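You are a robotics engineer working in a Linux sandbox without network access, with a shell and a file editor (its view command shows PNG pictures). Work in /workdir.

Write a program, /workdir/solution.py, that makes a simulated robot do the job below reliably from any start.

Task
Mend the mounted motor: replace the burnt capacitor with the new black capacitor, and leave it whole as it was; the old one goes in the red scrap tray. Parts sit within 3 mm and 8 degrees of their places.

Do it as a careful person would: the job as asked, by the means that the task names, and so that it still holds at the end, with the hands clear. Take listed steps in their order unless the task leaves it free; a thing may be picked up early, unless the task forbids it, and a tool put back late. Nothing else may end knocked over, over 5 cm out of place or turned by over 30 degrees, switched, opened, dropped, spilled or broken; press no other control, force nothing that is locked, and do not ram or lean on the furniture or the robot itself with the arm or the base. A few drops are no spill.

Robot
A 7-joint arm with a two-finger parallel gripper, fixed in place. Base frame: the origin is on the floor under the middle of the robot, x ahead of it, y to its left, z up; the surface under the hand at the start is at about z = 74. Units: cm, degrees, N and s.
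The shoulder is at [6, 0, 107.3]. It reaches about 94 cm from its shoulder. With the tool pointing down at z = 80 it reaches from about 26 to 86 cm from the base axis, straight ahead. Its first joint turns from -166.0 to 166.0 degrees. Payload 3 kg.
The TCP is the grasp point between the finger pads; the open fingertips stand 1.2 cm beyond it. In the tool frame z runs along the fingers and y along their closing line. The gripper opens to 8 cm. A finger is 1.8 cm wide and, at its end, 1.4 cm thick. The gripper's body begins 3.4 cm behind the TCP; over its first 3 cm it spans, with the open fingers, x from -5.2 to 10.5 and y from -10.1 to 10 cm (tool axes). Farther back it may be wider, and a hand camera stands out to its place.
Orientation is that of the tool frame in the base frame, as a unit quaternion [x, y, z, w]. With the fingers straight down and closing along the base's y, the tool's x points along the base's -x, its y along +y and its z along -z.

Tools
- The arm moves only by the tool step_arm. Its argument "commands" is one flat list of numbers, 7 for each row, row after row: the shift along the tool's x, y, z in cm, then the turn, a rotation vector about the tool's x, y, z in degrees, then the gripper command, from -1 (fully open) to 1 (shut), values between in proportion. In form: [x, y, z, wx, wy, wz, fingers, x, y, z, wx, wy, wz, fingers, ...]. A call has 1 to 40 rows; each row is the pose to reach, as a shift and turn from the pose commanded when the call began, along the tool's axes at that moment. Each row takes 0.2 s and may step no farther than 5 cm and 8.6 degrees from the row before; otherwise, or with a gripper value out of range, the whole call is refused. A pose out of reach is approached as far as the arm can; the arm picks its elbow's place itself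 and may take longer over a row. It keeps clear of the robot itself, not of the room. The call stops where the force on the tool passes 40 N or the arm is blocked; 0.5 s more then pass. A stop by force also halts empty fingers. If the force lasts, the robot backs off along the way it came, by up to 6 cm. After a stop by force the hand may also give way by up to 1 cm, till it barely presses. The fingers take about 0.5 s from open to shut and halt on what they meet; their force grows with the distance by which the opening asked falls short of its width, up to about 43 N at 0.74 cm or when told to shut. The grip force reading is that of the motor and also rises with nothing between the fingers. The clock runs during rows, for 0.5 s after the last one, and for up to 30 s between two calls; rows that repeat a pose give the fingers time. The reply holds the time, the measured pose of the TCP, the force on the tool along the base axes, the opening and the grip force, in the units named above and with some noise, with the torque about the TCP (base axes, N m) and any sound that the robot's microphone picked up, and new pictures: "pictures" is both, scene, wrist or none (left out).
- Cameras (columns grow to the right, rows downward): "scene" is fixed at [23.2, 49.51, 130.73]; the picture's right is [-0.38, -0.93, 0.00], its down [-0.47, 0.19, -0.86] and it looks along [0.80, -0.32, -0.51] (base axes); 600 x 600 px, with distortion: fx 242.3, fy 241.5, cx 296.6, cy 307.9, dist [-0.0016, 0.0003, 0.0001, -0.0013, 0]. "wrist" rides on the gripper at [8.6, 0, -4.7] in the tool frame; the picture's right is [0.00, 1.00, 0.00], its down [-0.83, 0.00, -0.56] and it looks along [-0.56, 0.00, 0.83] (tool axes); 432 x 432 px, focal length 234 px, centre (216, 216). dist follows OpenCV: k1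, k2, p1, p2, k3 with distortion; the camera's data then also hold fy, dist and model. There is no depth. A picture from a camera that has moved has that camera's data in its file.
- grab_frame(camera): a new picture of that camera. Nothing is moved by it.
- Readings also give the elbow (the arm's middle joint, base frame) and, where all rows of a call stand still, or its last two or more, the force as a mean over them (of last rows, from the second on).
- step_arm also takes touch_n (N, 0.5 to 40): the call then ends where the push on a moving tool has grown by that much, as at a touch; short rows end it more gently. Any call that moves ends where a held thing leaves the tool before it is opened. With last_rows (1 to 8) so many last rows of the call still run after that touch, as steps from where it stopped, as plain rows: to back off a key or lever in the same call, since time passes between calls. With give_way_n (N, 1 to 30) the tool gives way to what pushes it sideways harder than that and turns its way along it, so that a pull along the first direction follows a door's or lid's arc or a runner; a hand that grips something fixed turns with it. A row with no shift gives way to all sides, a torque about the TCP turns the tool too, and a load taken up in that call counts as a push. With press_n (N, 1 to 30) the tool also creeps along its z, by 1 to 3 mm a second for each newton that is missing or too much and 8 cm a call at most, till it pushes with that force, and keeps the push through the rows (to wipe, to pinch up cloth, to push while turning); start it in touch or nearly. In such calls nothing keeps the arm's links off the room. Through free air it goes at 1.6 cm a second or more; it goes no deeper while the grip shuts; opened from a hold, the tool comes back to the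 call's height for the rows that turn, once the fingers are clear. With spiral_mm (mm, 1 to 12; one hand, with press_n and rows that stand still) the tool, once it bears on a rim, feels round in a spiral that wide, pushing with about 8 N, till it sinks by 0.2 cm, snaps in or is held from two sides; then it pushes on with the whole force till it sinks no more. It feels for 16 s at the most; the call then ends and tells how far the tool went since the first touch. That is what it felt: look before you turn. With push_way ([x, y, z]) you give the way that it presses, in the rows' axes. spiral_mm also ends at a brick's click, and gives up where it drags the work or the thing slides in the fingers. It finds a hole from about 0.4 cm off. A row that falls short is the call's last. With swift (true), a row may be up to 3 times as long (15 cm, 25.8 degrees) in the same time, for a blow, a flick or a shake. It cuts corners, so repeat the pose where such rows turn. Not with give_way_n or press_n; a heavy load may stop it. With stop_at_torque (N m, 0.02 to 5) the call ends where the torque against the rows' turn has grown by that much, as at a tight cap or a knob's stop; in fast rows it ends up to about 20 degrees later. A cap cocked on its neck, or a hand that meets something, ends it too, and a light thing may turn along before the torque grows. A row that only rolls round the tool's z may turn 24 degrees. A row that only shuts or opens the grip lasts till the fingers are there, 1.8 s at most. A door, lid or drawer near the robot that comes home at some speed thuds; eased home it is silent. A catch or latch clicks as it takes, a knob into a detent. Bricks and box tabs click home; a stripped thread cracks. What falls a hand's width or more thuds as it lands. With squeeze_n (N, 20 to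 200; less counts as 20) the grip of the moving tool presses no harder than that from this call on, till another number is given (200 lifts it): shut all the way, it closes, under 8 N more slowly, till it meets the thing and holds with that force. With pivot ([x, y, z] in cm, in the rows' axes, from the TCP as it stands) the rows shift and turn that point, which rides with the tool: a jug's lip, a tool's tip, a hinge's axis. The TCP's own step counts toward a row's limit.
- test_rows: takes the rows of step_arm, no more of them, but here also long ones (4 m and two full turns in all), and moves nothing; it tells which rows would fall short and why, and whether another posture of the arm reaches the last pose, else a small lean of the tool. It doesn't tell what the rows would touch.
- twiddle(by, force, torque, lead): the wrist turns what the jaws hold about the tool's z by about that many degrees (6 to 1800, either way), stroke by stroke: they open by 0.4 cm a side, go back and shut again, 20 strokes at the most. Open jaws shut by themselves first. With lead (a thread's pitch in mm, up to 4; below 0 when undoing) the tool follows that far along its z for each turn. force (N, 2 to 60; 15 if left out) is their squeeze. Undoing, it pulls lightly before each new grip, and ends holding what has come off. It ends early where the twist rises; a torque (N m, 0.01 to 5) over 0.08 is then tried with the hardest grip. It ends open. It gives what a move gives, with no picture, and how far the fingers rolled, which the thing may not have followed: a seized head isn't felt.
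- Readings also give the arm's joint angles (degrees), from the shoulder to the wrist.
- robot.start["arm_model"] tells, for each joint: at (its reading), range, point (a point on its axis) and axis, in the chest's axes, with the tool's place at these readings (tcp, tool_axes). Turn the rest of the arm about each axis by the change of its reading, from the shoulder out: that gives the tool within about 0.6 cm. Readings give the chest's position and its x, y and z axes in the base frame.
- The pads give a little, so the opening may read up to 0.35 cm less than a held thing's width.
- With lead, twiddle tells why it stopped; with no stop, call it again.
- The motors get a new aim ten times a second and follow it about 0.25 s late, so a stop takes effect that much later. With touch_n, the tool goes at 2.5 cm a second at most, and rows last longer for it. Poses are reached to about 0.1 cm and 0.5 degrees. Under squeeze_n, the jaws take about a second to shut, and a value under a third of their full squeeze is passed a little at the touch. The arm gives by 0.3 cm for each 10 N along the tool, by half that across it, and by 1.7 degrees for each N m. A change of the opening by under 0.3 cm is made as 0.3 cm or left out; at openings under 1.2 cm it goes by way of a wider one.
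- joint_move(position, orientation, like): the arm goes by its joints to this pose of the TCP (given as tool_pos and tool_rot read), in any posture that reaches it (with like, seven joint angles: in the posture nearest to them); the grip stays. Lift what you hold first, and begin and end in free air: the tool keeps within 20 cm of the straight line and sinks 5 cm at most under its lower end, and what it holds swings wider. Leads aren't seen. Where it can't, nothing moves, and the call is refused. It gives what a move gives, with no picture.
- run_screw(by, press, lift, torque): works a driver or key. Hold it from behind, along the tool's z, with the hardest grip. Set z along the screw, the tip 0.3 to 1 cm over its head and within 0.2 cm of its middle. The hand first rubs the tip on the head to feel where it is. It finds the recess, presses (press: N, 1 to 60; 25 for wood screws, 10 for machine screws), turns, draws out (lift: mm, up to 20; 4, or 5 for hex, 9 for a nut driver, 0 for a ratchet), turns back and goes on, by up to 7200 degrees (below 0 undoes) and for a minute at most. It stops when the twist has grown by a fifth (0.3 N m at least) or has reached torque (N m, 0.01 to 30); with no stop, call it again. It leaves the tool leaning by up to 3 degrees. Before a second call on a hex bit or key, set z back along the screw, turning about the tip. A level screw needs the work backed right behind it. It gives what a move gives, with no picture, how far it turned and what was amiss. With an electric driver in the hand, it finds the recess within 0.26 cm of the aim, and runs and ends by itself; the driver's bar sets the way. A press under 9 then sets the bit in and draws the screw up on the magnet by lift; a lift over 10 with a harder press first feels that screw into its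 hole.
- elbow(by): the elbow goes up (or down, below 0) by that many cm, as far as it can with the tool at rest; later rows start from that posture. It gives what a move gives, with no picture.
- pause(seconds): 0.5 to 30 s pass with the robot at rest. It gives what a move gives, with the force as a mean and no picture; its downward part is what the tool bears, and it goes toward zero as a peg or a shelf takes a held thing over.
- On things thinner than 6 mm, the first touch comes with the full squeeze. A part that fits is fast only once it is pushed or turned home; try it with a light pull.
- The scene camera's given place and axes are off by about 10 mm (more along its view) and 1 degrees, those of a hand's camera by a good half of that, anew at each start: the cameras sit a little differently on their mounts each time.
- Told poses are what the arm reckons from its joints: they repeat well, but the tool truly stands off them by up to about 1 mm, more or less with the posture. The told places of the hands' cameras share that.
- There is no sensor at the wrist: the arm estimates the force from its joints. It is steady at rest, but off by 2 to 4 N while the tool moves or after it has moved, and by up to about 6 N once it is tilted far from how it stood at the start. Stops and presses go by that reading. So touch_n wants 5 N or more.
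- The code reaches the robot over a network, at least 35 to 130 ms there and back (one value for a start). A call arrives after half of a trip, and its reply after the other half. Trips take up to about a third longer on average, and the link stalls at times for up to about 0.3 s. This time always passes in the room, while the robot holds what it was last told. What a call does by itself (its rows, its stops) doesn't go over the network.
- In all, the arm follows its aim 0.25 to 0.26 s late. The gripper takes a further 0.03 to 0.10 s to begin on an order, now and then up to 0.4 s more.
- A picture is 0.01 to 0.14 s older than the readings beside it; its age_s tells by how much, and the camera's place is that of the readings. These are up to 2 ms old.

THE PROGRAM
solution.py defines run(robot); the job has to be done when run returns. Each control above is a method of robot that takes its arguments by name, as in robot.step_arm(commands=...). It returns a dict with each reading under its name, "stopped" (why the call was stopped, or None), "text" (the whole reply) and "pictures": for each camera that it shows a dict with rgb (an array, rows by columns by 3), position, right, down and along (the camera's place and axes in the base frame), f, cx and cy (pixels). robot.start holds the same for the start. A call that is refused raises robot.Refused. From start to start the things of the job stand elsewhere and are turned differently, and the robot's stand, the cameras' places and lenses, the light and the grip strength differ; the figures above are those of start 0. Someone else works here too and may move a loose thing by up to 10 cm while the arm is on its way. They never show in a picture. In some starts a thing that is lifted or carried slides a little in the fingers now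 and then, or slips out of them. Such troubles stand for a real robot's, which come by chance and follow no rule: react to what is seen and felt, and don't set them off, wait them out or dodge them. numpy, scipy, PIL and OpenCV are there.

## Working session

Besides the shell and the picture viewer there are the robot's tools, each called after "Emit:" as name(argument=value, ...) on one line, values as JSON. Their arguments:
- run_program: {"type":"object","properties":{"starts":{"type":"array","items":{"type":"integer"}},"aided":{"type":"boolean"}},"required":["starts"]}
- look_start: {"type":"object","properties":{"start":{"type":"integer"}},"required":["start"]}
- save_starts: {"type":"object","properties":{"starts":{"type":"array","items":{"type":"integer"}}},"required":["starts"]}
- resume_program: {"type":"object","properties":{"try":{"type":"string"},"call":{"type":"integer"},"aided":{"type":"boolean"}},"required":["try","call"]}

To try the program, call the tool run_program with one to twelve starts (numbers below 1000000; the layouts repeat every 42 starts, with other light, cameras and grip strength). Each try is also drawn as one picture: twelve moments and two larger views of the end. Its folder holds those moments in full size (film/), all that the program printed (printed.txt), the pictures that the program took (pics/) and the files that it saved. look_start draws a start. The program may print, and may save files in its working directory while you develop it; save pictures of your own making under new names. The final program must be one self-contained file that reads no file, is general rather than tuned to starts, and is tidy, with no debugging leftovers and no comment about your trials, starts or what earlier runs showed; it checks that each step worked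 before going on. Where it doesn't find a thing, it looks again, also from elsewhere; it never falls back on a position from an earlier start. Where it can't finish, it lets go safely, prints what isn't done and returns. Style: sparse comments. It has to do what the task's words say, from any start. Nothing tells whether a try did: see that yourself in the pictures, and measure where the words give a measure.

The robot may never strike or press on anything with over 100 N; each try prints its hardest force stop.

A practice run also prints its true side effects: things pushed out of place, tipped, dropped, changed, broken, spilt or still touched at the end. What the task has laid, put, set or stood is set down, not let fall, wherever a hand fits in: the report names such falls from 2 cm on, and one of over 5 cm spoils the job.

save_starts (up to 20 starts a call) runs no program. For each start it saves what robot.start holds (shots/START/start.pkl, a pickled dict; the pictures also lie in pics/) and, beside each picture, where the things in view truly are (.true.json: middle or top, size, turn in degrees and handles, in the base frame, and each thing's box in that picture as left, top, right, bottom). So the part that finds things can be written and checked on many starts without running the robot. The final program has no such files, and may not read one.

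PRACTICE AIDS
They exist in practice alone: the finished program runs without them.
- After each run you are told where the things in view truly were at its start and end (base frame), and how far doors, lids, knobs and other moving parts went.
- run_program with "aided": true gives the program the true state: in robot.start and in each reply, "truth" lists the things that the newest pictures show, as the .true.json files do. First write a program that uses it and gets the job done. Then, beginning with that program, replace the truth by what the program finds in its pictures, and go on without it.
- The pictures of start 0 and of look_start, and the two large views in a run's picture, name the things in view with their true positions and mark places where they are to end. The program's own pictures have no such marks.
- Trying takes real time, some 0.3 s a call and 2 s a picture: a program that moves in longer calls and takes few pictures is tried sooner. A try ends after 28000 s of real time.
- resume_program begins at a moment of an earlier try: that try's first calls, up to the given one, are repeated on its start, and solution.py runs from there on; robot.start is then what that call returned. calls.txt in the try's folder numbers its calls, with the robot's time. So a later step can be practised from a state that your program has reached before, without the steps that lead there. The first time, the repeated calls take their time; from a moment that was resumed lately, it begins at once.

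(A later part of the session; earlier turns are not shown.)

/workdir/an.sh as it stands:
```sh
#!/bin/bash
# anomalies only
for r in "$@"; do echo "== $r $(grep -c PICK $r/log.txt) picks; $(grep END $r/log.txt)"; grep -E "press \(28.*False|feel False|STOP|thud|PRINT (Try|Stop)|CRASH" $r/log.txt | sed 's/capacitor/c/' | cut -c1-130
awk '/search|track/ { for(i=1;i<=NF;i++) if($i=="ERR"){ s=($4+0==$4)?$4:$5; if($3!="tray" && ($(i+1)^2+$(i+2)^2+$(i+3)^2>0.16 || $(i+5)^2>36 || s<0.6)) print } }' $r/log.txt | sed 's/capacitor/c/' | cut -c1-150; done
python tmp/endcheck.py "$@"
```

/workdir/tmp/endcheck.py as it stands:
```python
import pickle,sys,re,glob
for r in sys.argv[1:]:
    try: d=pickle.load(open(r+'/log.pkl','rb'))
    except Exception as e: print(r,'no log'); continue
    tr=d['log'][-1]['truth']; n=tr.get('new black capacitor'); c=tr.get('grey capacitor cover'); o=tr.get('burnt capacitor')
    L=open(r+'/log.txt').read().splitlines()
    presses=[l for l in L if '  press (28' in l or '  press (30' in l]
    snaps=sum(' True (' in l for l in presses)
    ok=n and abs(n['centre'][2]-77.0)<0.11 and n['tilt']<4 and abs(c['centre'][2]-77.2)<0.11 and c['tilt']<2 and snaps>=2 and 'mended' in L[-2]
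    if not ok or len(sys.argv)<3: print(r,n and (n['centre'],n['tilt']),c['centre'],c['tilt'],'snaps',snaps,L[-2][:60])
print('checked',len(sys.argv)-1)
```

Emit:
run_program(starts=[131,148,138,139,140,141,142,143,144,145], aided=true)

```text
start 131: the program ran to its end; ended at 360 s after 242 calls; force stops 0; side effects: none; picture: runs/061_start131/film.png
truly, at the start (base frame, cm): new black capacitor middle [41.9, 33.9, 75.0], turned -81.0 degrees; grey capacitor cover middle [60.7, 34.0, 77.2], turned -90.0 degrees; scrap tray top [64.4, 51.0, 74.4], turned -89.0 degrees
truly, at the end (base frame, cm): grey capacitor cover middle [60.7, 34.0, 77.2], turned -90.0 degrees; burnt capacitor middle [63.8, 51.4, 75.4], turned -89.0 degrees; scrap tray top [64.4, 51.1, 74.4], turned -89.0 degrees; red scrap tray middle [64.4, 51.1, 75.5], turned -89.0 degrees; leaflet middle [86.8, 40.6, 87.3], turned -80.0 degrees; green plug middle [54.3, 10.1, 74.6], turned 90.0 degrees; green lead middle [66.2, 10.1, 74.3]; brown plug middle [54.3, 5.9, 74.6], turned 90.0 degrees; brown lead middle [66.2, 5.9, 74.3]; green plug middle [78.1, 10.1, 74.6], turned 90.0 degrees; yellow plug middle [54.3, 1.7, 74.6], turned 90.0 degrees; yellow lead middle [66.2, 1.6, 74.3]; brown plug middle [78.1, 5.9, 74.6], turned 90.0 degrees; yellow plug middle [78.1, 1.7, 74.6], turned 90.0 degrees; blue plug middle [54.3, -2.5, 74.6], turned 90.0 degrees; blue lead middle [66.2, -2.5, 74.3]
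Trying again: the new capacitor is not where it was.
The motor is mended and the burnt capacitor is in the tray.

start 148: the program ran to its end; ended at 305 s after 206 calls; force stops 0; side effects: none; picture: runs/061_start148/film.png
truly, at the start (base frame, cm): new black capacitor middle [41.2, 58.0, 75.0], turned 26.0 degrees; grey capacitor cover middle [33.0, 59.9, 77.2], turned -45.0 degrees; scrap tray top [23.1, 75.9, 74.4], turned -45.0 degrees
truly, at the end (base frame, cm): grey capacitor cover middle [33.0, 59.9, 77.2], turned -45.0 degrees; burnt capacitor middle [21.8, 75.6, 75.4], turned -54.0 degrees; scrap tray top [23.1, 75.9, 74.4], turned -45.0 degrees; red scrap tray middle [23.1, 75.9, 75.5], turned -45.0 degrees; leaflet middle [48.9, 85.3, 87.3], turned -39.0 degrees; green plug middle [45.4, 38.5, 74.6], turned 135.0 degrees; green lead middle [53.8, 46.8, 74.3]; brown plug middle [48.4, 35.5, 74.6], turned 135.0 degrees; brown lead middle [56.8, 43.9, 74.3]; green plug middle [62.2, 55.3, 74.6], turned 135.0 degrees; yellow plug middle [51.3, 32.5, 74.6], turned 135.0 degrees; brown plug middle [65.2, 52.3, 74.6], turned 135.0 degrees; yellow lead middle [59.8, 40.9, 74.3]; yellow plug middle [68.2, 49.4, 74.6], turned 135.0 degrees; blue plug middle [54.3, 29.6, 74.6], turned 135.0 degrees; blue lead middle [62.8, 37.9, 74.3]
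Trying again: the part slipped out of the fingers.
The motor is mended and the burnt capacitor is in the tray.

start 138: the program ran to its end; ended at 288 s after 211 calls; force stops 0; side effects: none; picture: runs/061_start138/film.png
truly, at the start (base frame, cm): new black capacitor middle [50.6, 11.5, 75.0], turned -127.0 degrees; grey capacitor cover middle [60.7, 29.0, 77.2], turned -90.0 degrees; scrap tray top [64.8, 43.4, 74.4], turned -93.0 degrees; blue plug middle [54.3, -7.5, 74.6], turned 90.0 degrees; yellow plug middle [54.3, -3.3, 74.6], turned 90.0 degrees; brown plug middle [54.3, 0.9, 74.6], turned 90.0 degrees; green plug middle [54.3, 5.1, 74.6], turned 90.0 degrees; blue lead middle [66.2, -7.6, 74.3]; yellow lead middle [66.2, -3.4, 74.3]; brown lead middle [66.2, 0.9, 74.3]; green lead middle [66.2, 5.1, 74.3]; blue plug middle [78.1, -7.5, 74.6], turned 90.0 degrees; yellow plug middle [78.1, -3.3, 74.6], turned 90.0 degrees; brown plug middle [78.1, 0.9, 74.6], turned 90.0 degrees; green plug middle [78.1, 5.1, 74.6], turned 90.0 degrees
truly, at the end (base frame, cm): grey capacitor cover middle [60.7, 29.0, 77.2], turned -90.0 degrees; burnt capacitor middle [63.6, 43.4, 75.4], turned -90.0 degrees; scrap tray top [64.8, 43.4, 74.4], turned -93.0 degrees; red scrap tray middle [64.8, 43.4, 75.5], turned -93.0 degrees; green plug middle [54.3, 5.1, 74.6], turned 90.0 degrees; green lead middle [66.2, 5.1, 74.3]; leaflet middle [88.6, 42.4, 87.3], turned -79.0 degrees; brown plug middle [54.3, 0.9, 74.6], turned 90.0 degrees; brown lead middle [66.2, 0.9, 74.3]; green plug middle [78.1, 5.1, 74.6], turned 90.0 degrees; yellow plug middle [54.3, -3.3, 74.6], turned 90.0 degrees; yellow lead middle [66.2, -3.4, 74.3];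 brown plug middle [78.1, 0.9, 74.6], turned 90.0 degrees; yellow plug middle [78.1, -3.3, 74.6], turned 90.0 degrees; blue plug middle [54.3, -7.5, 74.6], turned 90.0 degrees; blue lead middle [66.2, -7.6, 74.3]
The motor is mended and the burnt capacitor is in the tray.

start 139: the program ran to its end; ended at 381 s after 249 calls; force stops 0; side effects: none; picture: runs/061_start139/film.png
truly, at the start (base frame, cm): new black capacitor middle [45.6, 34.0, 75.0], turned -53.0 degrees; grey capacitor cover middle [60.7, 34.0, 77.2], turned -90.0 degrees; scrap tray top [64.8, 51.3, 74.4], turned -84.0 degrees; green plug middle [54.3, 10.1, 74.6], turned 90.0 degrees; brown plug middle [54.3, 5.9, 74.6], turned 90.0 degrees; yellow plug middle [54.3, 1.7, 74.6], turned 90.0 degrees; green lead middle [66.2, 10.1, 74.3]; blue plug middle [54.3, -2.5, 74.6], turned 90.0 degrees; brown lead middle [66.2, 5.9, 74.3]
truly, at the end (base frame, cm): grey capacitor cover middle [60.7, 34.0, 77.2], turned -90.0 degrees; burnt capacitor middle [62.9, 51.4, 75.4], turned -98.0 degrees; scrap tray top [64.8, 51.3, 74.4], turned -84.0 degrees; red scrap tray middle [64.8, 51.3, 75.5], turned -84.0 degrees; leaflet middle [86.5, 47.2, 87.3], turned -83.0 degrees; green plug middle [54.3, 10.1, 74.6], turned 90.0 degrees; green lead middle [66.2, 10.1, 74.3]; brown plug middle [54.3, 5.9, 74.6], turned 90.0 degrees; brown lead middle [66.2, 5.9, 74.3]; green plug middle [78.1, 10.1, 74.6], turned 90.0 degrees; yellow plug middle [54.3, 1.7, 74.6], turned 90.0 degrees; brown plug middle [78.1, 5.9, 74.6], turned 90.0 degrees; yellow lead middle [66.2, 1.6, 74.3]; yellow plug middle [78.1, 1.7, 74.6], turned 90.0 degrees; blue plug middle [54.3, -2.5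, 74.6], turned 90.0 degrees; blue lead middle [66.2, -2.5, 74.3]
Trying again: the part slipped out of the fingers.
The motor is mended and the burnt capacitor is in the tray.

start 140: the program ran to its end; ended at 297 s after 207 calls; force stops 0; side effects: none; picture: runs/061_start140/film.png
truly, at the start (base frame, cm): new black capacitor middle [48.1, 40.6, 75.0], turned -60.0 degrees; grey capacitor cover middle [60.7, 39.0, 77.2], turned -90.0 degrees; scrap tray top [76.2, 27.6, 74.4], turned 6.0 degrees
truly, at the end (base frame, cm): grey capacitor cover middle [60.7, 39.0, 77.2], turned -90.0 degrees; burnt capacitor middle [75.7, 27.8, 75.4], turned -113.0 degrees; scrap tray top [76.2, 27.6, 74.4], turned 6.0 degrees; red scrap tray middle [76.2, 27.6, 75.5], turned 6.0 degrees; green plug middle [54.3, 15.1, 74.6], turned 90.0 degrees; green lead middle [66.2, 15.1, 74.3]; brown plug middle [54.3, 10.9, 74.6], turned 90.0 degrees; brown lead middle [66.2, 10.9, 74.3]; green plug middle [78.1, 15.1, 74.6], turned 90.0 degrees; leaflet middle [93.4, 52.5, 87.3], turned -90.0 degrees; yellow plug middle [54.3, 6.7, 74.6], turned 90.0 degrees; brown plug middle [78.1, 10.9, 74.6], turned 90.0 degrees; yellow lead middle [66.2, 6.6, 74.3]; yellow plug middle [78.1, 6.7, 74.6], turned 90.0 degrees; blue plug middle [54.3, 2.5, 74.6], turned 90.0 degrees
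The motor is mended and the burnt capacitor is in the tray.

start 141: the program ran to its end; ended at 299 s after 199 calls; force stops 0; side effects: none; picture: runs/061_start141/film.png
truly, at the start (base frame, cm): new black capacitor middle [53.8, 26.4, 75.0], turned -14.0 degrees; grey capacitor cover middle [65.7, 29.0, 77.2], turned -90.0 degrees; scrap tray top [61.5, 44.6, 74.4], turned -70.0 degrees; red scrap tray middle [61.5, 44.6, 75.5], turned -70.0 degrees
truly, at the end (base frame, cm): grey capacitor cover middle [65.7, 29.0, 77.2], turned -90.0 degrees; burnt capacitor middle [62.1, 44.6, 75.4], turned -98.0 degrees; scrap tray top [61.5, 44.6, 74.4], turned -70.0 degrees; red scrap tray middle [61.5, 44.6, 75.5], turned -70.0 degrees; leaflet middle [90.5, 41.6, 87.3], turned -79.0 degrees; green plug middle [59.3, 5.1, 74.6], turned 90.0 degrees; green lead middle [71.2, 5.1, 74.3]; brown plug middle [59.3, 0.9, 74.6], turned 90.0 degrees; brown lead middle [71.2, 0.9, 74.3]; green plug middle [83.1, 5.1, 74.6], turned 90.0 degrees; yellow plug middle [59.3, -3.3, 74.6], turned 90.0 degrees; brown plug middle [83.1, 0.9, 74.6], turned 90.0 degrees; yellow lead middle [71.2, -3.4, 74.3]; yellow plug middle [83.1, -3.3, 74.6], turned 90.0 degrees; blue plug middle [59.3, -7.5, 74.6], turned 90.0 degrees; blue lead middle [71.2, -7.6, 74.3]
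The motor is mended and the burnt capacitor is in the tray.

start 142: the program ran to its end; ended at 315 s after 223 calls; force stops 0; side effects: none; picture: runs/061_start142/film.png
truly, at the start (base frame, cm): new black capacitor middle [52.8, 20.0, 75.0], turned -133.0 degrees; grey capacitor cover middle [65.7, 29.0, 77.2], turned -90.0 degrees; scrap tray top [68.6, 42.2, 74.4], turned -121.0 degrees; blue plug middle [59.3, -7.5, 74.6], turned 90.0 degrees; yellow plug middle [59.3, -3.3, 74.6], turned 90.0 degrees; brown plug middle [59.3, 0.9, 74.6], turned 90.0 degrees; green plug middle [59.3, 5.1, 74.6], turned 90.0 degrees; blue lead middle [71.2, -7.5, 74.3]; yellow lead middle [71.2, -3.4, 74.3]; brown lead middle [71.2, 0.9, 74.3]; green lead middle [71.2, 5.1, 74.3]; blue plug middle [83.1, -7.5, 74.6], turned 90.0 degrees; yellow plug middle [83.1, -3.3, 74.6], turned 90.0 degrees; brown plug middle [83.1, 0.9, 74.6], turned 90.0 degrees
truly, at the end (base frame, cm): grey capacitor cover middle [65.7, 29.0, 77.2], turned -90.0 degrees; burnt capacitor middle [67.9, 42.2, 75.4], turned -91.0 degrees; scrap tray top [68.6, 42.2, 74.4], turned -121.0 degrees; red scrap tray middle [68.6, 42.2, 75.5], turned -121.0 degrees; green plug middle [59.3, 5.1, 74.6], turned 90.0 degrees; green lead middle [71.2, 5.1, 74.3]; leaflet middle [94.7, 44.4, 87.3], turned -96.0 degrees; brown plug middle [59.3, 0.9, 74.6], turned 90.0 degrees; brown lead middle [71.2, 0.9, 74.3]; green plug middle [83.1, 5.1, 74.6], turned 90.0 degrees; yellow plug middle [59.3, -3.3, 74.6], turned 90.0 degrees; brown plug middle [83.1, 0.9, 74.6], turned 90.0 degrees; yellow plug middle [83.1, -3.3, 74.6], turned 90.0 degrees; blue plug middle [59.3, -7.5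, 74.6], turned 90.0 degrees
Trying again: the cover did not go down into its place.
The motor is mended and the burnt capacitor is in the tray.

start 143: the program ran to its end; ended at 444 s after 310 calls; force stops 0; side effects: none; picture: runs/061_start143/film.png
truly, at the start (base frame, cm): new black capacitor middle [54.3, -32.4, 75.0], turned 12.0 degrees; grey capacitor cover middle [67.0, -33.0, 77.2], turned -135.0 degrees; scrap tray top [75.2, -21.0, 74.4], turned -110.0 degrees
truly, at the end (base frame, cm): grey capacitor cover middle [67.0, -33.0, 77.2], turned -135.0 degrees; burnt capacitor middle [74.8, -20.5, 75.4], turned -142.0 degrees; scrap tray top [75.2, -21.0, 74.4], turned -110.0 degrees; red scrap tray middle [75.2, -21.0, 75.5], turned -110.0 degrees; leaflet middle [85.5, -49.0, 87.3], turned -147.0 degrees; green plug middle [45.5, -45.4, 74.6], turned 45.0 degrees; green lead middle [53.9, -53.9, 74.3]; brown plug middle [42.6, -48.4, 74.6], turned 45.0 degrees; brown lead middle [50.9, -56.8, 74.3]; green plug middle [62.4, -62.2, 74.6], turned 45.0 degrees; brown plug middle [59.4, -65.2, 74.6], turned 45.0 degrees; yellow plug middle [56.4, -68.2, 74.6], turned 45.0 degrees
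Trying again: the arm was held up on its way.
Trying again: the cover met something on its way down.
Trying again: the arm was held up on its way.
Trying again: the arm was held up on its way.
The motor is mended and the burnt capacitor is in the tray.

start 144: the program ran to its end; ended at 320 s after 212 calls; force stops 0; side effects: none; picture: runs/061_start144/film.png
truly, at the start (base frame, cm): new black capacitor middle [72.2, 20.4, 75.0], turned 105.0 degrees; grey capacitor cover middle [60.7, 34.0, 77.2], turned -90.0 degrees; scrap tray top [58.5, 46.4, 74.4], turned -82.0 degrees
truly, at the end (base frame, cm): grey capacitor cover middle [60.7, 34.0, 77.2], turned -90.0 degrees; burnt capacitor middle [59.2, 46.7, 75.4], turned -84.0 degrees; scrap tray top [58.5, 46.4, 74.4], turned -82.0 degrees; red scrap tray middle [58.5, 46.4, 75.5], turned -82.0 degrees; leaflet middle [88.6, 42.7, 87.3], turned -88.0 degrees; green lead middle [66.2, 10.1, 74.3]; brown lead middle [66.2, 5.9, 74.3]; green plug middle [78.1, 10.1, 74.6], turned 90.0 degrees; brown plug middle [78.1, 5.9, 74.6], turned 90.0 degrees; yellow plug middle [78.1, 1.7, 74.6], turned 90.0 degrees; blue plug middle [54.3, -2.5, 74.6], turned 90.0 degrees; blue lead middle [66.2, -2.5, 74.3]
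Trying again: the new capacitor is not where it was.
The motor is mended and the burnt capacitor is in the tray.

start 145: the program ran to its end; ended at 308 s after 200 calls; force stops 0; side effects: none; picture: runs/061_start145/film.png
truly, at the start (base frame, cm): new black capacitor middle [69.1, 29.0, 75.3], turned 162.0 degrees; grey capacitor cover middle [60.7, 24.0, 77.2], turned -90.0 degrees; scrap tray top [56.5, 40.1, 74.4], turned -71.0 degrees; yellow plug middle [54.3, -8.3, 74.6], turned 90.0 degrees; brown plug middle [54.3, -4.1, 74.6], turned 90.0 degrees; blue plug middle [54.3, -12.5, 74.6], turned 90.0 degrees; green plug middle [54.3, 0.1, 74.6], turned 90.0 degrees; yellow lead middle [66.2, -8.4, 74.3]; brown lead middle [66.2, -4.1, 74.3]; blue lead middle [66.2, -12.5, 74.3]; green lead middle [66.2, 0.1, 74.3]; yellow plug middle [78.1, -8.3, 74.6], turned 90.0 degrees; brown plug middle [78.1, -4.1, 74.6], turned 90.0 degrees; blue plug middle [78.1, -12.5, 74.6], turned 90.0 degrees; green plug middle [78.1, 0.1, 74.6], turned 90.0 degrees
truly, at the end (base frame, cm): grey capacitor cover middle [60.7, 24.0, 77.2], turned -90.0 degrees; burnt capacitor middle [57.3, 40.0, 75.4], turned -100.0 degrees; scrap tray top [56.5, 40.1, 74.4], turned -71.0 degrees; red scrap tray middle [56.5, 40.1, 75.5], turned -71.0 degrees; green plug middle [54.3, 0.1, 74.6], turned 90.0 degrees; green lead middle [66.2, 0.1, 74.3]; leaflet middle [89.2, 36.2, 87.3], turned -101.0 degrees; brown plug middle [54.3, -4.1, 74.6], turned 90.0 degrees; brown lead middle [66.2, -4.1, 74.3]; green plug middle [78.1, 0.1, 74.6], turned 90.0 degrees; brown plug middle [78.1, -4.1, 74.6], turned 90.0 degrees
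The motor is mended and the burnt capacitor is in the tray.
```

```bash
cd /workdir && ./an.sh runs/061_*; grep -h "refused [2-9]" runs/061*/log.txt | cut -c1-150
```

```text
== runs/061_start131 7 picks;  359.7 END cpu 73
  40.5 PRINT Trying again: the new c is not where it was.
  40.5   track new c -0.30 (-12.75 -0.69 1.08|yaw -10.4 tilt 87.3 roll 2.8) d 6.58 19.3 ERR 13.78 1.96 0.00 tilt -2.7 v 8
== runs/061_start138 6 picks;  288.2 END cpu 63
== runs/061_start139 7 picks;  380.5 END cpu 80
  96.5 PRINT Trying again: the part slipped out of the fingers.
== runs/061_start140 6 picks;  296.9 END cpu 61
== runs/061_start141 6 picks;  298.5 END cpu 54
== runs/061_start142 6 picks;  315.3 END cpu 71
 136.5   feel False left 1.53 (-9.36 2.99 4.12|0.1 -0.1 -0.1) [-1.0, 0.0, -0.8] 4: the force on the tool changed by as much as was
 136.5 PRINT Trying again: the cover did not go down into its place.
== runs/061_start143 9 picks;  443.6 END cpu 81
 263.6 PRINT Trying again: the arm was held up on its way.
 317.3   feel False left 0.71 (-10.25 3.05 4.74|-0.1 -36.1 -0.1) [-1.1, -0.5, 2.9] 3: the force on the tool changed by as much as 
 317.3 PRINT Trying again: the cover met something on its way down.
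 321.3 PRINT Trying again: the arm was held up on its way.
 325.3 PRINT Trying again: the arm was held up on its way.
 416.2   press (28,) {'spiral_mm': 3} False (0.56 -0.55 5.42|0.4 0.1 1.1) [-0.7, 1.5, 1.6] 3: it sank and bears again, or is held 
 267.5   track cover 0.59 (-1.42 0.27 9.84|yaw -0.9 tilt 0.0 roll 0.0) d 2.13 0.0 ERR 1.13 -0.02 3.40 tilt -69.0 v 42
 314.2   track cover 0.33 (-9.74 2.97 3.78|yaw -0.2 tilt 0.0 roll -0.1) d 0.24 0.0 ERR -0.04 -0.06 1.44 tilt 0.0 v 49
== runs/061_start144 7 picks;  319.9 END cpu 68
  41.2 PRINT Trying again: the new c is not where it was.
  41.2   track new c -0.07 (24.89 -3.76 1.04|yaw 70.3 tilt 89.2 roll 0.3) d 16.29 123.8 ERR 18.96 5.99 0.13 tilt -0.8 v 8
== runs/061_start145 6 picks;  308.0 END cpu 54
== runs/061_start148 6 picks;  305.3 END cpu 65
  58.1 PRINT Trying again: the part slipped out of the fingers.
checked 10
```

```bash
cd /workdir && awk '$1>115 && $1<160' runs/061_start142/log.txt | grep -v letgo | sed 's/capacitor/c/' | cut -c1-150; echo; awk '$1>250 && $1<425' runs/061_start143/log.txt | grep -v letgo | sed 's/capacitor/c/' | cut -c1-140
```

```text
 115.3   track cover 0.95 (0.02 0.02 3.15|yaw 0.5 tilt 0.0 roll 0.0) d 0.03 0.5 ERR 0.01 0.00 -0.06 tilt 0.0 v 19
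 116.9   track cover 1.01 (0.03 0.02 3.15|yaw 0.2 tilt 0.0 roll 0.0) d 0.04 0.2 ERR 0.01 0.01 -0.06 tilt 0.0 v 20
 119.9   feel True left 0.02 (0.01 -0.00 4.08|0.2 0.0 -0.1) [-0.1, 1.0, -0.2]  
 121.2   shut 5.58 [40.1, 45.2, -15.3, 98.6, 17.3, 38.5, 15.3]
 123.1   heard pop
 123.1 PLACE cover park (-9.50 3.00 2.36|yaw 0.0 tilt 0.0 roll 0.0) hand (-9.49 3.05 3.30|0.0 0.0 0.0) cpu 0.2
 129.8   carried (-9.47 3.02 8.88|0.2 0.2 0.3) bottom 5.6
 129.8   track cover 1.14 (-9.51 2.98 7.92|yaw 0.0 tilt 0.0 roll 0.3) d 0.08 0.0 ERR -0.02 -0.04 0.01 tilt -1.0 v 21
 134.0   feel True left 0.06 (-9.38 2.98 4.13|0.2 -0.1 -0.1) [-1.3, -0.8, -1.0]  
 136.5   feel False left 1.53 (-9.36 2.99 4.12|0.1 -0.1 -0.1) [-1.0, 0.0, -0.8] 4: the force on the tool changed by as much as was asked; th 
 136.5 PRINT Trying again: the cover did not go down into its place.
 137.8 PLACE cover park (-9.50 3.00 2.36|yaw 0.0 tilt 0.0 roll 0.0) hand (-9.42 3.00 3.30|0.2 0.0 -0.0) cpu 0.2
 140.2   carried (-9.34 3.02 4.12|0.2 -0.1 -0.1) bottom 0.8
 140.2   track cover 1.11 (-9.40 3.00 2.33|yaw -0.4 tilt 0.0 roll -0.0) d 0.84 0.0 ERR -0.01 -0.03 -0.08 tilt 0.0 v 22
 140.2 PLACE cover park (-9.50 3.00 2.36|yaw 0.0 tilt 0.0 roll 0.0) hand (-9.36 3.01 4.14|0.6 0.0 -0.1) cpu 0.2
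 142.9   carried (-9.40 3.01 4.33|0.2 -0.1 -0.1) bottom 0.2
 142.9   track cover 1.18 (-9.50 2.94 2.56|yaw -0.1 tilt 0.0 roll -0.1) d 0.01 0.0 ERR -0.02 -0.09 -0.05 tilt 0.0 v 23
 144.9   feel True left 0.03 (-9.38 2.99 4.95|0.7 0.3 0.3) [-1.4, 0.2, -0.4]  
 146.9   feel True left 0.68 (-9.31 3.04 4.11|0.1 0.0 -0.1) [-1.3, 0.1, 1.9] 7: the force on the tool changed by as much as was asked; th 
 153.6   track cover 1.19 (-9.41 2.99 2.36|yaw 0.5 tilt 0.0 roll 0.0) d 0.09 0.5 ERR -0.02 -0.04 0.05 tilt 0.0 v 25
 156.4   track tray 1.49 (2.86 13.24 1.51|yaw 58.9 tilt 0.0 roll 0.0) d 0.27 0.0 ERR -0.06 0.02 1.10 tilt 0.0 v 26
 156.4 PICK burnt c tray hand (-0.00 0.00 4.33|0.0 0.0 0.0) off [0.   0.   0.93] w 3.8 5.6 refused 0 cpu 0.3

 251.5   feel True left 0.02 (-9.40 2.95 3.24|-0.4 -0.3 -0.0) [1.1, 1.4, 0.4]  
 255.8   shut 5.6 [-13.4, 39.1, -9.7, 110.8, 12.4, 31.1, 13.9]
 257.2 PLACE cover seat (0.00 -0.00 3.15|yaw -0.0 tilt 0.0 roll 0.0) hand (0.07 0.05 4.04|-0.0 0.0 0.0) cpu 0.0
 263.6 PRINT Trying again: the arm was held up on its way.
 264.9 PLACE cover seat (0.00 -0.00 3.15|yaw -0.0 tilt 0.0 roll 0.0) hand (0.07 0.05 4.04|-0.0 0.0 0.0) cpu 0.0
 267.5   carried (0.11 0.20 9.20|-0.2 -0.3 -0.0) bottom 6.0
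 267.5   track cover 0.59 (-1.42 0.27 9.84|yaw -0.9 tilt 0.0 roll 0.0) d 2.13 0.0 ERR 1.13 -0.02 3.40 tilt -69.0 v 42
 267.5 PLACE cover park (-9.50 3.00 2.29|yaw -0.0 tilt 0.0 roll 0.0) hand (-7.95 2.91 1.66|0.6 -0.0 -0.1) cpu 0.2
 273.7   carried (-8.00 2.76 6.91|0.8 -0.1 -0.1) bottom 5.2
 273.7   track cover 1.02 (-10.76 2.67 4.20|yaw 0.8 tilt 68.8 roll 0.4) d 3.54 69.0 ERR -0.07 -0.07 0.06 tilt -0.2 v 43
 273.7 PLACE cover table (-19.00 -6.00 1.94|yaw -0.0 tilt 90.0 roll 0.0) hand (-15.46 -6.00 3.47|-0.2 21.0 -0.6) cpu 0.0
 280.8   carried (-15.48 -5.96 5.86|-0.4 20.9 -0.5) bottom 2.4
 280.8   track cover 1.45 (-18.98 -6.02 4.33|yaw -0.3 tilt 89.9 roll -0.1) d 0.03 0.0 ERR 0.03 -0.11 0.09 tilt -0.1 v 44
 283.4   feel True left 0.05 (-15.47 -6.00 4.34|0.1 20.7 -0.5) [0.1, 2.1, -0.4]  
 285.4   feel True left 0.75 (-15.47 -6.03 3.54|0.3 20.9 -0.3) [0.5, 1.5, -0.7] 7: the force on the tool changed by as much as was asked; th
 292.8   track cover 1.31 (-19.02 -6.13 1.94|yaw 0.4 tilt 90.0 roll 0.0) d 0.13 0.4 ERR -0.01 -0.08 0.00 tilt 0.0 v 46
 292.8 PICK cover seat hand (-18.08 -6.13 2.74|0.4 54.0 -0.0) off [-0.8   0.    0.94] w 5.6 7.3999999999999995 refused 0 cpu 0.6
 299.2   track cover 1.59 (-18.92 -6.11 1.94|yaw 0.3 tilt 90.0 roll 0.0) d 0.10 0.0 ERR 0.09 -0.06 0.00 tilt 0.0 v 47
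 300.9   track cover 1.54 (-18.93 -6.12 1.94|yaw 0.2 tilt 90.0 roll 0.0) d 0.02 0.1 ERR 0.08 -0.07 0.00 tilt 0.0 v 48
 303.9   feel True left 0.07 (-17.94 -6.12 2.70|0.8 54.0 0.6) [-0.4, 3.3, 0.0]  
 306.2   shut 5.6 [-26.5, 53.1, -8.3, 86.6, 14.6, 94.7, 3.8]
 307.7 PLACE cover park (-9.50 3.00 2.29|yaw -0.0 tilt 0.0 roll 0.0) hand (-10.25 2.99 3.23|-0.0 -36.0 0.0) cpu 0.1
 314.2   carried (-10.23 3.05 4.74|-0.1 -36.2 -0.1) bottom 1.5
 314.2   track cover 0.33 (-9.74 2.97 3.78|yaw -0.2 tilt 0.0 roll -0.1) d 0.24 0.0 ERR -0.04 -0.06 1.44 tilt 0.0 v 49
 317.3   feel False left 0.71 (-10.25 3.05 4.74|-0.1 -36.1 -0.1) [-1.1, -0.5, 2.9] 3: the force on the tool changed by as much as was asked;
 317.3 PRINT Trying again: the cover met something on its way down.
 318.7 PLACE cover park (-9.50 3.00 2.29|yaw -0.0 tilt 0.0 roll 0.0) hand (-10.25 2.99 3.23|-0.0 -36.0 0.0) cpu 0.2
 321.3 PRINT Trying again: the arm was held up on its way.
 322.7 PLACE cover park (-9.50 3.00 2.29|yaw -0.0 tilt 0.0 roll 0.0) hand (-10.25 2.99 3.23|-0.0 -36.0 0.0) cpu 0.2
 325.3 PRINT Trying again: the arm was held up on its way.
 326.6 PLACE cover table (-19.00 -0.00 1.94|yaw -0.0 tilt 90.0 roll 0.0) hand (-18.06 -0.01 2.69|-0.0 54.0 -0.0) cpu 0.0
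 331.6   carried (-18.04 -0.09 4.80|-0.0 53.7 -0.2) bottom 2.1
 331.6   track cover 1.53 (-20.41 -0.14 4.33|yaw -0.1 tilt 89.8 roll -1.6) d 1.48 0.7 ERR 0.03 -0.02 0.09 tilt -0.2 v 50
 331.6 PLACE cover table (-19.00 -0.00 1.94|yaw -0.0 tilt 90.0 roll 0.0) hand (-16.61 0.00 2.43|2.0 54.0 2.4) cpu 0.0
 335.0   carried (-16.67 0.05 2.94|1.7 54.1 2.3) bottom 0.5
 335.0   track cover 1.59 (-19.01 0.01 2.46|yaw -0.3 tilt 90.1 roll 0.2) d 0.02 0.0 ERR 0.09 -0.10 0.12 tilt -0.9 v 51
 337.0   feel True left 0.07 (-16.56 0.00 3.27|1.7 54.1 2.3) [-0.4, 3.2, -1.0]  
 338.8   feel True left 0.91 (-16.55 -0.00 2.62|1.7 54.1 2.3) [-1.6, 2.9, 0.7] 6: the force on the tool changed by as much as was asked; th 
 347.2   track cover 1.32 (-19.03 0.01 1.94|yaw -0.1 tilt 90.0 roll 0.0) d 0.03 0.1 ERR 0.00 -0.03 0.00 tilt 0.0 v 53
 347.2 PICK cover seat hand (-18.09 0.00 2.74|-0.1 54.0 -0.0) off [-0.8   0.    0.94] w 5.6 7.3999999999999995 refused 0 cpu 0.6
 353.6   track cover 1.65 (-18.97 0.02 1.94|yaw -0.5 tilt 90.0 roll 0.0) d 0.06 0.4 ERR 0.06 -0.02 0.00 tilt 0.0 v 54
 355.2   track cover 1.60 (-18.99 0.02 1.94|yaw -0.7 tilt 90.0 roll 0.0) d 0.03 0.2 ERR 0.04 -0.02 0.00 tilt 0.0 v 55
 358.2   feel True left 0.04 (-18.02 -0.02 2.75|-0.9 54.2 -0.2) [-1.0, 3.0, 0.1]  
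 359.6   shut 5.6 [-22.8, 55.3, -7.5, 82.3, 19.1, 96.2, 8.1]
 361.0 PLACE cover park (-9.50 3.00 2.29|yaw -0.0 tilt 0.0 roll 0.0) hand (-10.30 2.98 3.24|-0.0 -36.0 0.0) cpu 0.1
 366.0   carried (-10.35 3.05 4.79|0.1 -36.0 -0.2) bottom 1.5
 366.0   track cover 1.15 (-9.63 2.99 3.72|yaw -0.1 tilt 0.0 roll -0.4) d 0.12 0.0 ERR -0.07 -0.04 -0.02 tilt -1.0 v 56
 368.0   feel True left 0.05 (-10.20 2.96 4.17|0.1 -36.0 -0.2) [0.3, -0.1, 2.2]  
 369.9   feel True left 0.72 (-10.19 2.96 3.35|-0.4 -35.9 0.7) [0.1, -0.1, 2.3] 7: the force on the tool changed by as much as was asked; th
 379.3   track cover 1.15 (-9.46 2.92 2.29|yaw -0.1 tilt 0.0 roll 0.0) d 0.09 0.1 ERR 0.03 -0.03 0.05 tilt 0.0 v 58
 379.3 PICK cover seat hand (-9.46 2.92 3.23|-0.1 0.0 0.0) off [0.   0.   0.94] w 5.6 7.3999999999999995 refused 0 cpu 0.6
 384.2   track cover 1.20 (-9.48 2.90 2.29|yaw -0.5 tilt 0.0 roll 0.0) d 0.03 0.4 ERR 0.01 -0.06 0.05 tilt 0.0 v 59
 385.8   track cover 1.14 (-9.46 2.93 2.29|yaw -0.5 tilt 0.0 roll 0.0) d 0.03 0.0 ERR 0.03 -0.03 0.05 tilt 0.0 v 60
 388.8   feel True left 0.04 (-9.46 2.91 3.27|-0.4 -0.2 0.1) [-0.4, 0.8, 0.1]  
 390.2   shut 5.6 [-20.1, 38.3, -3.2, 111.4, 3.5, 30.5, 20.0]
 391.7 PLACE cover seat (0.00 -0.00 3.15|yaw -0.0 tilt 0.0 roll 0.0) hand (-0.01 0.04 4.15|-0.0 0.0 0.0) cpu 0.0
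 398.6   carried (0.00 -0.08 8.86|-0.4 -0.1 0.2) bottom 5.6
 398.6   track cover 1.24 (-0.08 -0.16 8.00|yaw -0.5 tilt 0.0 roll -0.3) d 0.13 0.0 ERR -0.00 -0.11 0.06 tilt 0.0 v 61
 401.9   feel True left 0.06 (0.08 0.07 5.93|-0.0 0.2 0.3) [-0.3, 1.0, -1.3]  
 401.9   track cover 1.03 (-0.04 0.01 5.05|yaw -1.0 tilt 0.0 roll -0.2) d 0.05 0.0 ERR -0.10 -0.08 0.11 tilt 0.0 v 62
 416.2   press (28,) {'spiral_mm': 3} False (0.56 -0.55 5.42|0.4 0.1 1.1) [-0.7, 1.5, 1.6] 3: it sank and bears again, or is held from two s
 416.2   track cover 0.77 (0.46 -0.62 4.54|yaw -0.3 tilt 0.0 roll 0.7) d 0.01 0.0 ERR -0.03 -0.14 0.10 tilt -2.0 v 63
 418.3   track cover 0.72 (0.48 -0.60 4.95|yaw 0.0 tilt 0.3 roll 0.9) d 0.02 0.0 ERR -0.01 -0.13 0.01 tilt -1.7 v 64
```

```bash
cd /workdir && ls && wc -l src/*.py && cat build.sh && cat src/a_geom.py src/c_arm.py
```

```text
an.sh
build.sh
dev.py
geo.py
lib0.py
mont.py
pics
runs
shots
sl.sh
solution.py
src
start0
tail.py
tmp
up.py
  101 src/a_geom.py
   74 src/b2_bench.py
  325 src/b3_parts.py
   65 src/b_view.py
  135 src/c_arm.py
   98 src/d_room.py
  205 src/e_plan.py
  389 src/f_job.py
 1392 total
#!/bin/bash
# build.sh [final | extra.py]
cd /workdir
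python - "$@" <<'P'
import glob,sys
s='\n\n'.join(open(f).read() for f in sorted(glob.glob('src/*.py')))
if sys.argv[1:]!=['final']:
    s+=''.join(open(f).read() for f in sys.argv[1:])+open('tail.py').read()
compile(s,'s','exec'); open('solution.py','w').write(s); print(len(s.splitlines()),'lines')
P
from contextlib import suppress
from itertools import chain

import cv2
import numpy as np
from numpy.linalg import inv, norm
from scipy.optimize import least_squares
from scipy.spatial.transform import Rotation

TABLE_Z = 74.0
CELL = 0.125
RELEASE = 1.0
SHOULDER, SHOULDER_Z = np.array([6.0, 0.0]), 107.3
DOWN = np.diag([-1.0, 1.0, -1.0, 1.0])
LENS = np.array([[0, -0.827, -0.562, 8.575], [1, 0, 0, 0], [0, -0.562, 0.827, -4.71], [0, 0, 0, 1]])


def pose(x=0.0, y=0.0, z=0.0, yaw=0.0, pitch=0.0, roll=0.0):
    return poses([[x, y, z, yaw, pitch, roll]])[0]


def poses(rows):
    """A stack of poses from rows of x, y, z, yaw, pitch and roll."""
    rows = np.array(rows, float)
    T = np.tile(np.eye(4), (len(rows), 1, 1))
    T[:, :3, :3] = Rotation.from_euler("ZYX", rows[:, 3:], degrees=True).as_matrix()
    T[:, :3, 3] = rows[:, :3]
    return T


def hand(*args, **kwargs):
    """A tool pose: fingers down, and with a positive pitch the camera's side raised."""
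    return pose(*args, **kwargs) @ DOWN


def angles(T):
    return Rotation.from_matrix(T[:3, :3]).as_euler("ZYX", degrees=True)


def apply(T, points):
    """Points moved by a pose, or by each pose of a stack."""
    return np.asarray(points) @ T[..., :3, :3].swapaxes(-1, -2) + (T[:, None, :3, 3] if T.ndim > 2 else T[:3, 3])


def raised(T, height):
    return pose(z=height) @ T


def gap(A, B):
    """Distance and angle between two poses."""
    cosine = (np.trace(A[:3, :3].T @ B[:3, :3]) - 1) / 2
    return norm(A[:3, 3] - B[:3, 3]), np.degrees(np.arccos(np.clip(cosine, -1, 1)))


def bearing(T):
    x, y = (T[..., :2, 3] - SHOULDER).T
    return np.degrees(np.arctan2(y, x))


def grid(*axes):
    return np.stack(np.meshgrid(*axes, indexing="ij"), -1).reshape(-1, len(axes))


def shell(half, spacing):
    """Points on the surface of a box about the origin."""
    points = grid(*[np.linspace(-h, h, int(np.ceil(2 * h / spacing)) + 1) for h in half])
    return points[np.isclose(abs(points), half).any(1)]


def box(T, low, high):
    """A box as the pose of its middle and its half sizes."""
    low, high = np.array(low, float), np.array(high, float)
    return T @ pose(*(low + high) / 2), (high - low) / 2


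def free_share(start, points, boxes):
    """Which share of the way from start to each point is free of the boxes."""
    share = np.ones(points.shape[:-1])
    for T, half in boxes:
        origin = apply(inv(T), start)
        way = apply(inv(T), points) - origin + 1e-9
        ends = (-half - origin) / way, (half - origin) / way
        enter, leave = np.minimum(*ends).max(-1), np.maximum(*ends).min(-1)
        share = np.where((enter < leave) & (enter > 0), np.minimum(share, enter), share)
    return share


def finger_boxes(tool, width):
    """The fingers' ends, and behind them their links, which slope outward."""
    parts = [(0.0, 1.45, -1.1, 1.25), (0.5, 2.1, -1.6, -0.6), (1.0, 2.7, -3.6, -1.4)]
    return [box(tool @ pose(yaw=side), [-0.95, width / 2 + a, low], [0.95, width / 2 + b, high])
            for side in (0, 180) for a, b, low, high in parts]


def bench_boxes(bench):
    """What is fixed, in the bench's frame: origin on the table under the socket, x towards the motor."""
    extents = dict(plate=([-4, -4.5, 0], [13, 4.5, 0.4]), flange=([-2, -2.8, 0], [2, 2.8, 0.8]),
                   socket=([-1.65, -2.45, 0], [1.65, 2.45, 2.25]), motor=([6, -3, 0], [12, 3, 6.0]),
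                   hub=([7.6, -1.4, 5], [10.4, 1.4, 6.6]), shaft=([8.6, -0.4, 5], [9.4, 0.4, 9.5]),
                   block=([-4.7, -15.1, 0], [-1.3, -9.9, 1.1]))
    return {name: box(bench, *extent) for name, extent in extents.items()}
class Setback(Exception):
    """A step went wrong and may be tried again."""


def wrist_angles(T):
    """Yaw, pitch and roll of the tool, the yaw unwrapped to the range of the last joint."""
    yaw, pitch, roll = angles(T @ DOWN)
    middle = bearing(T) + 45
    return np.array([middle + (yaw - middle + 180) % 360 - 180, pitch, roll])


def between(A, B, step, turn=7.5):
    """The poses on the way from A to B."""
    a, b = np.r_[A[:3, 3], wrist_angles(A)], np.r_[B[:3, 3], wrist_angles(B)]
    sweep = np.hypot(abs(b[3] - a[3]) + abs(b[5] - a[5]), b[4] - a[4])
    count = int(np.ceil(max(norm(b[:3] - a[:3]) / step, sweep / turn, 1)))
    return [hand(*(a + (b - a) * k / count)) for k in range(1, count + 1)]


def row(start, T, fingers):
    step = inv(start) @ T
    return [*step[:3, 3], *Rotation.from_matrix(step[:3, :3]).as_rotvec(degrees=True), fingers]


class Arm:
    def __init__(self, robot):
        self.robot = robot
        self.fingers = -1.0
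        self.held, self.snapped = None, False
        self.read(robot.start)

    def read(self, reply):
        self.reply = reply
        self.pose = pose(*reply["tool_pos"])
        self.pose[:3, :3] = Rotation.from_quat(reply["tool_rot"]).as_matrix()
        self.width, self.force = reply["gripper_width"], np.array(reply["ft_force"])
        self.snapped |= "snap" in str(reply.get("heard"))

    def send(self, rows, **options):
        try:
            self.read(self.robot.step_arm(commands=[float(v) for r in rows for v in r], **options))
        except self.robot.Refused as refusal:
            raise Setback(f"a move was refused ({refusal})")
        if self.held and ("left" in (self.reply["stopped"] or "") or self.width < self.held - 0.6):
            self.held = None
            raise Setback("the part slipped out of the fingers")
        return self.reply["stopped"]

    def follow(self, poses, **options):
        """Runs through the poses; returns why the arm stopped early, if it did."""
        while poses:
            count = 1
            while count < min(len(poses), 40) and gap(self.pose, poses[count])[1] < 165:
                count += 1
            stopped = self.send([row(self.pose, T, self.fingers) for T in poses[:count]], **options)
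            if stopped:
                return stopped
            poses = poses[count:]
        return None

    def move(self, *stations, step=4.0, **options):
        poses = []
        for A, B in zip((self.pose,) + stations, stations):
            poses += between(A, B, step) + [B]
        if self.follow(poses, **options) or gap(self.pose, stations[-1])[0] > 1.0:
            raise Setback("the arm was held up on its way")

    def settle(self, T):
        for _ in range(3):
            far, turn = gap(self.pose, T)
            if far < 0.06 and turn < 0.3:
                break
            self.follow(between(self.pose, T, 1.0) + [T])

    def feel(self, T, slack, step=0.4):
        """Moves slowly towards T until something is touched; tells whether it came within slack of T."""
        for _ in range(2):
            self.follow(between(self.pose, T, step, 2.0) + [T], touch_n=7)
            if gap(self.pose, T)[0] < slack:
                return True
        return False

    def press(self, force, rows=3, shift=(0, 0, 0), **options):
        """Pushes straight down, with the aim moved by a shift in the base's axes."""
        axes = self.pose[:3, :3].T
        self.send([[*axes @ shift, 0, 0, 0, self.fingers]] * rows, press_n=force, push_way=(-axes[:, 2]).tolist(), **options)

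    def ease(self):
        """Takes the load of a press off the tool."""
        for _ in range(5):
            if norm(self.force) > 5:
                self.send([[*self.pose[:3, :3].T @ self.force * [0.02, 0.02, 0.04], 0, 0, 0, self.fingers]] * 2)

    def open(self, width=8.0):
        self.held = None
        self.fingers = 1 - width / 4
        self.send([[0] * 6 + [self.fingers]] * 2)

    def shut(self, width):
        self.fingers = 1.0
        self.send([[0] * 6 + [1.0]] * 3)
        if abs(self.width - width + 0.1) > 0.4:
            raise Setback(f"the fingers closed to {self.width} cm instead of {width} cm")
        self.held = self.width

    def reaches(self, T):
        """Whether T is within reach, with so much to spare that the elbow stays bent."""
        outward = apply(T, [0, 0, -21]) - [*SHOULDER, SHOULDER_Z]
        stations = between(self.pose, T, 10, 30) + [pose(*outward / norm(outward)) @ T]
        rows = np.array([row(self.pose, station, self.fingers) for station in stations])
        for before, turn in zip(rows[:, 3:6], rows[1:, 3:6]):
            if norm(turn - before) > 180:
                turn *= 1 - 360 / norm(turn)
        return "would fall short" not in self.robot.test_rows(commands=rows.ravel().tolist())

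    def visit(self, T):
        """Moves straight to T if that is within reach, and tells whether it was."""
        within = self.reaches(T)
        if within:
            self.move(T)
        return within

    def bend_elbow(self):
        """Draws the hand in by the joints if the arm is stretched, since straight moves can't lead out of that."""
        joints = self.reply["joint angles"]
        if joints[3] < 35:
            nearer = self.pose[:3, 3] + apply(pose(yaw=bearing(self.pose)), [-3, 0, 1])
            with suppress(self.robot.Refused):
                self.read(self.robot.joint_move(position=nearer.tolist(), orientation=self.reply["tool_rot"],
                                                like=[*joints[:2], 0, 60, 0, *joints[5:]]))

    def raise_elbow(self):
        """Brings the elbow back over the arm if it has swung aside."""
        if abs(self.reply["joint angles"][2]) > 20:
            self.read(self.robot.elbow(by=25))
```

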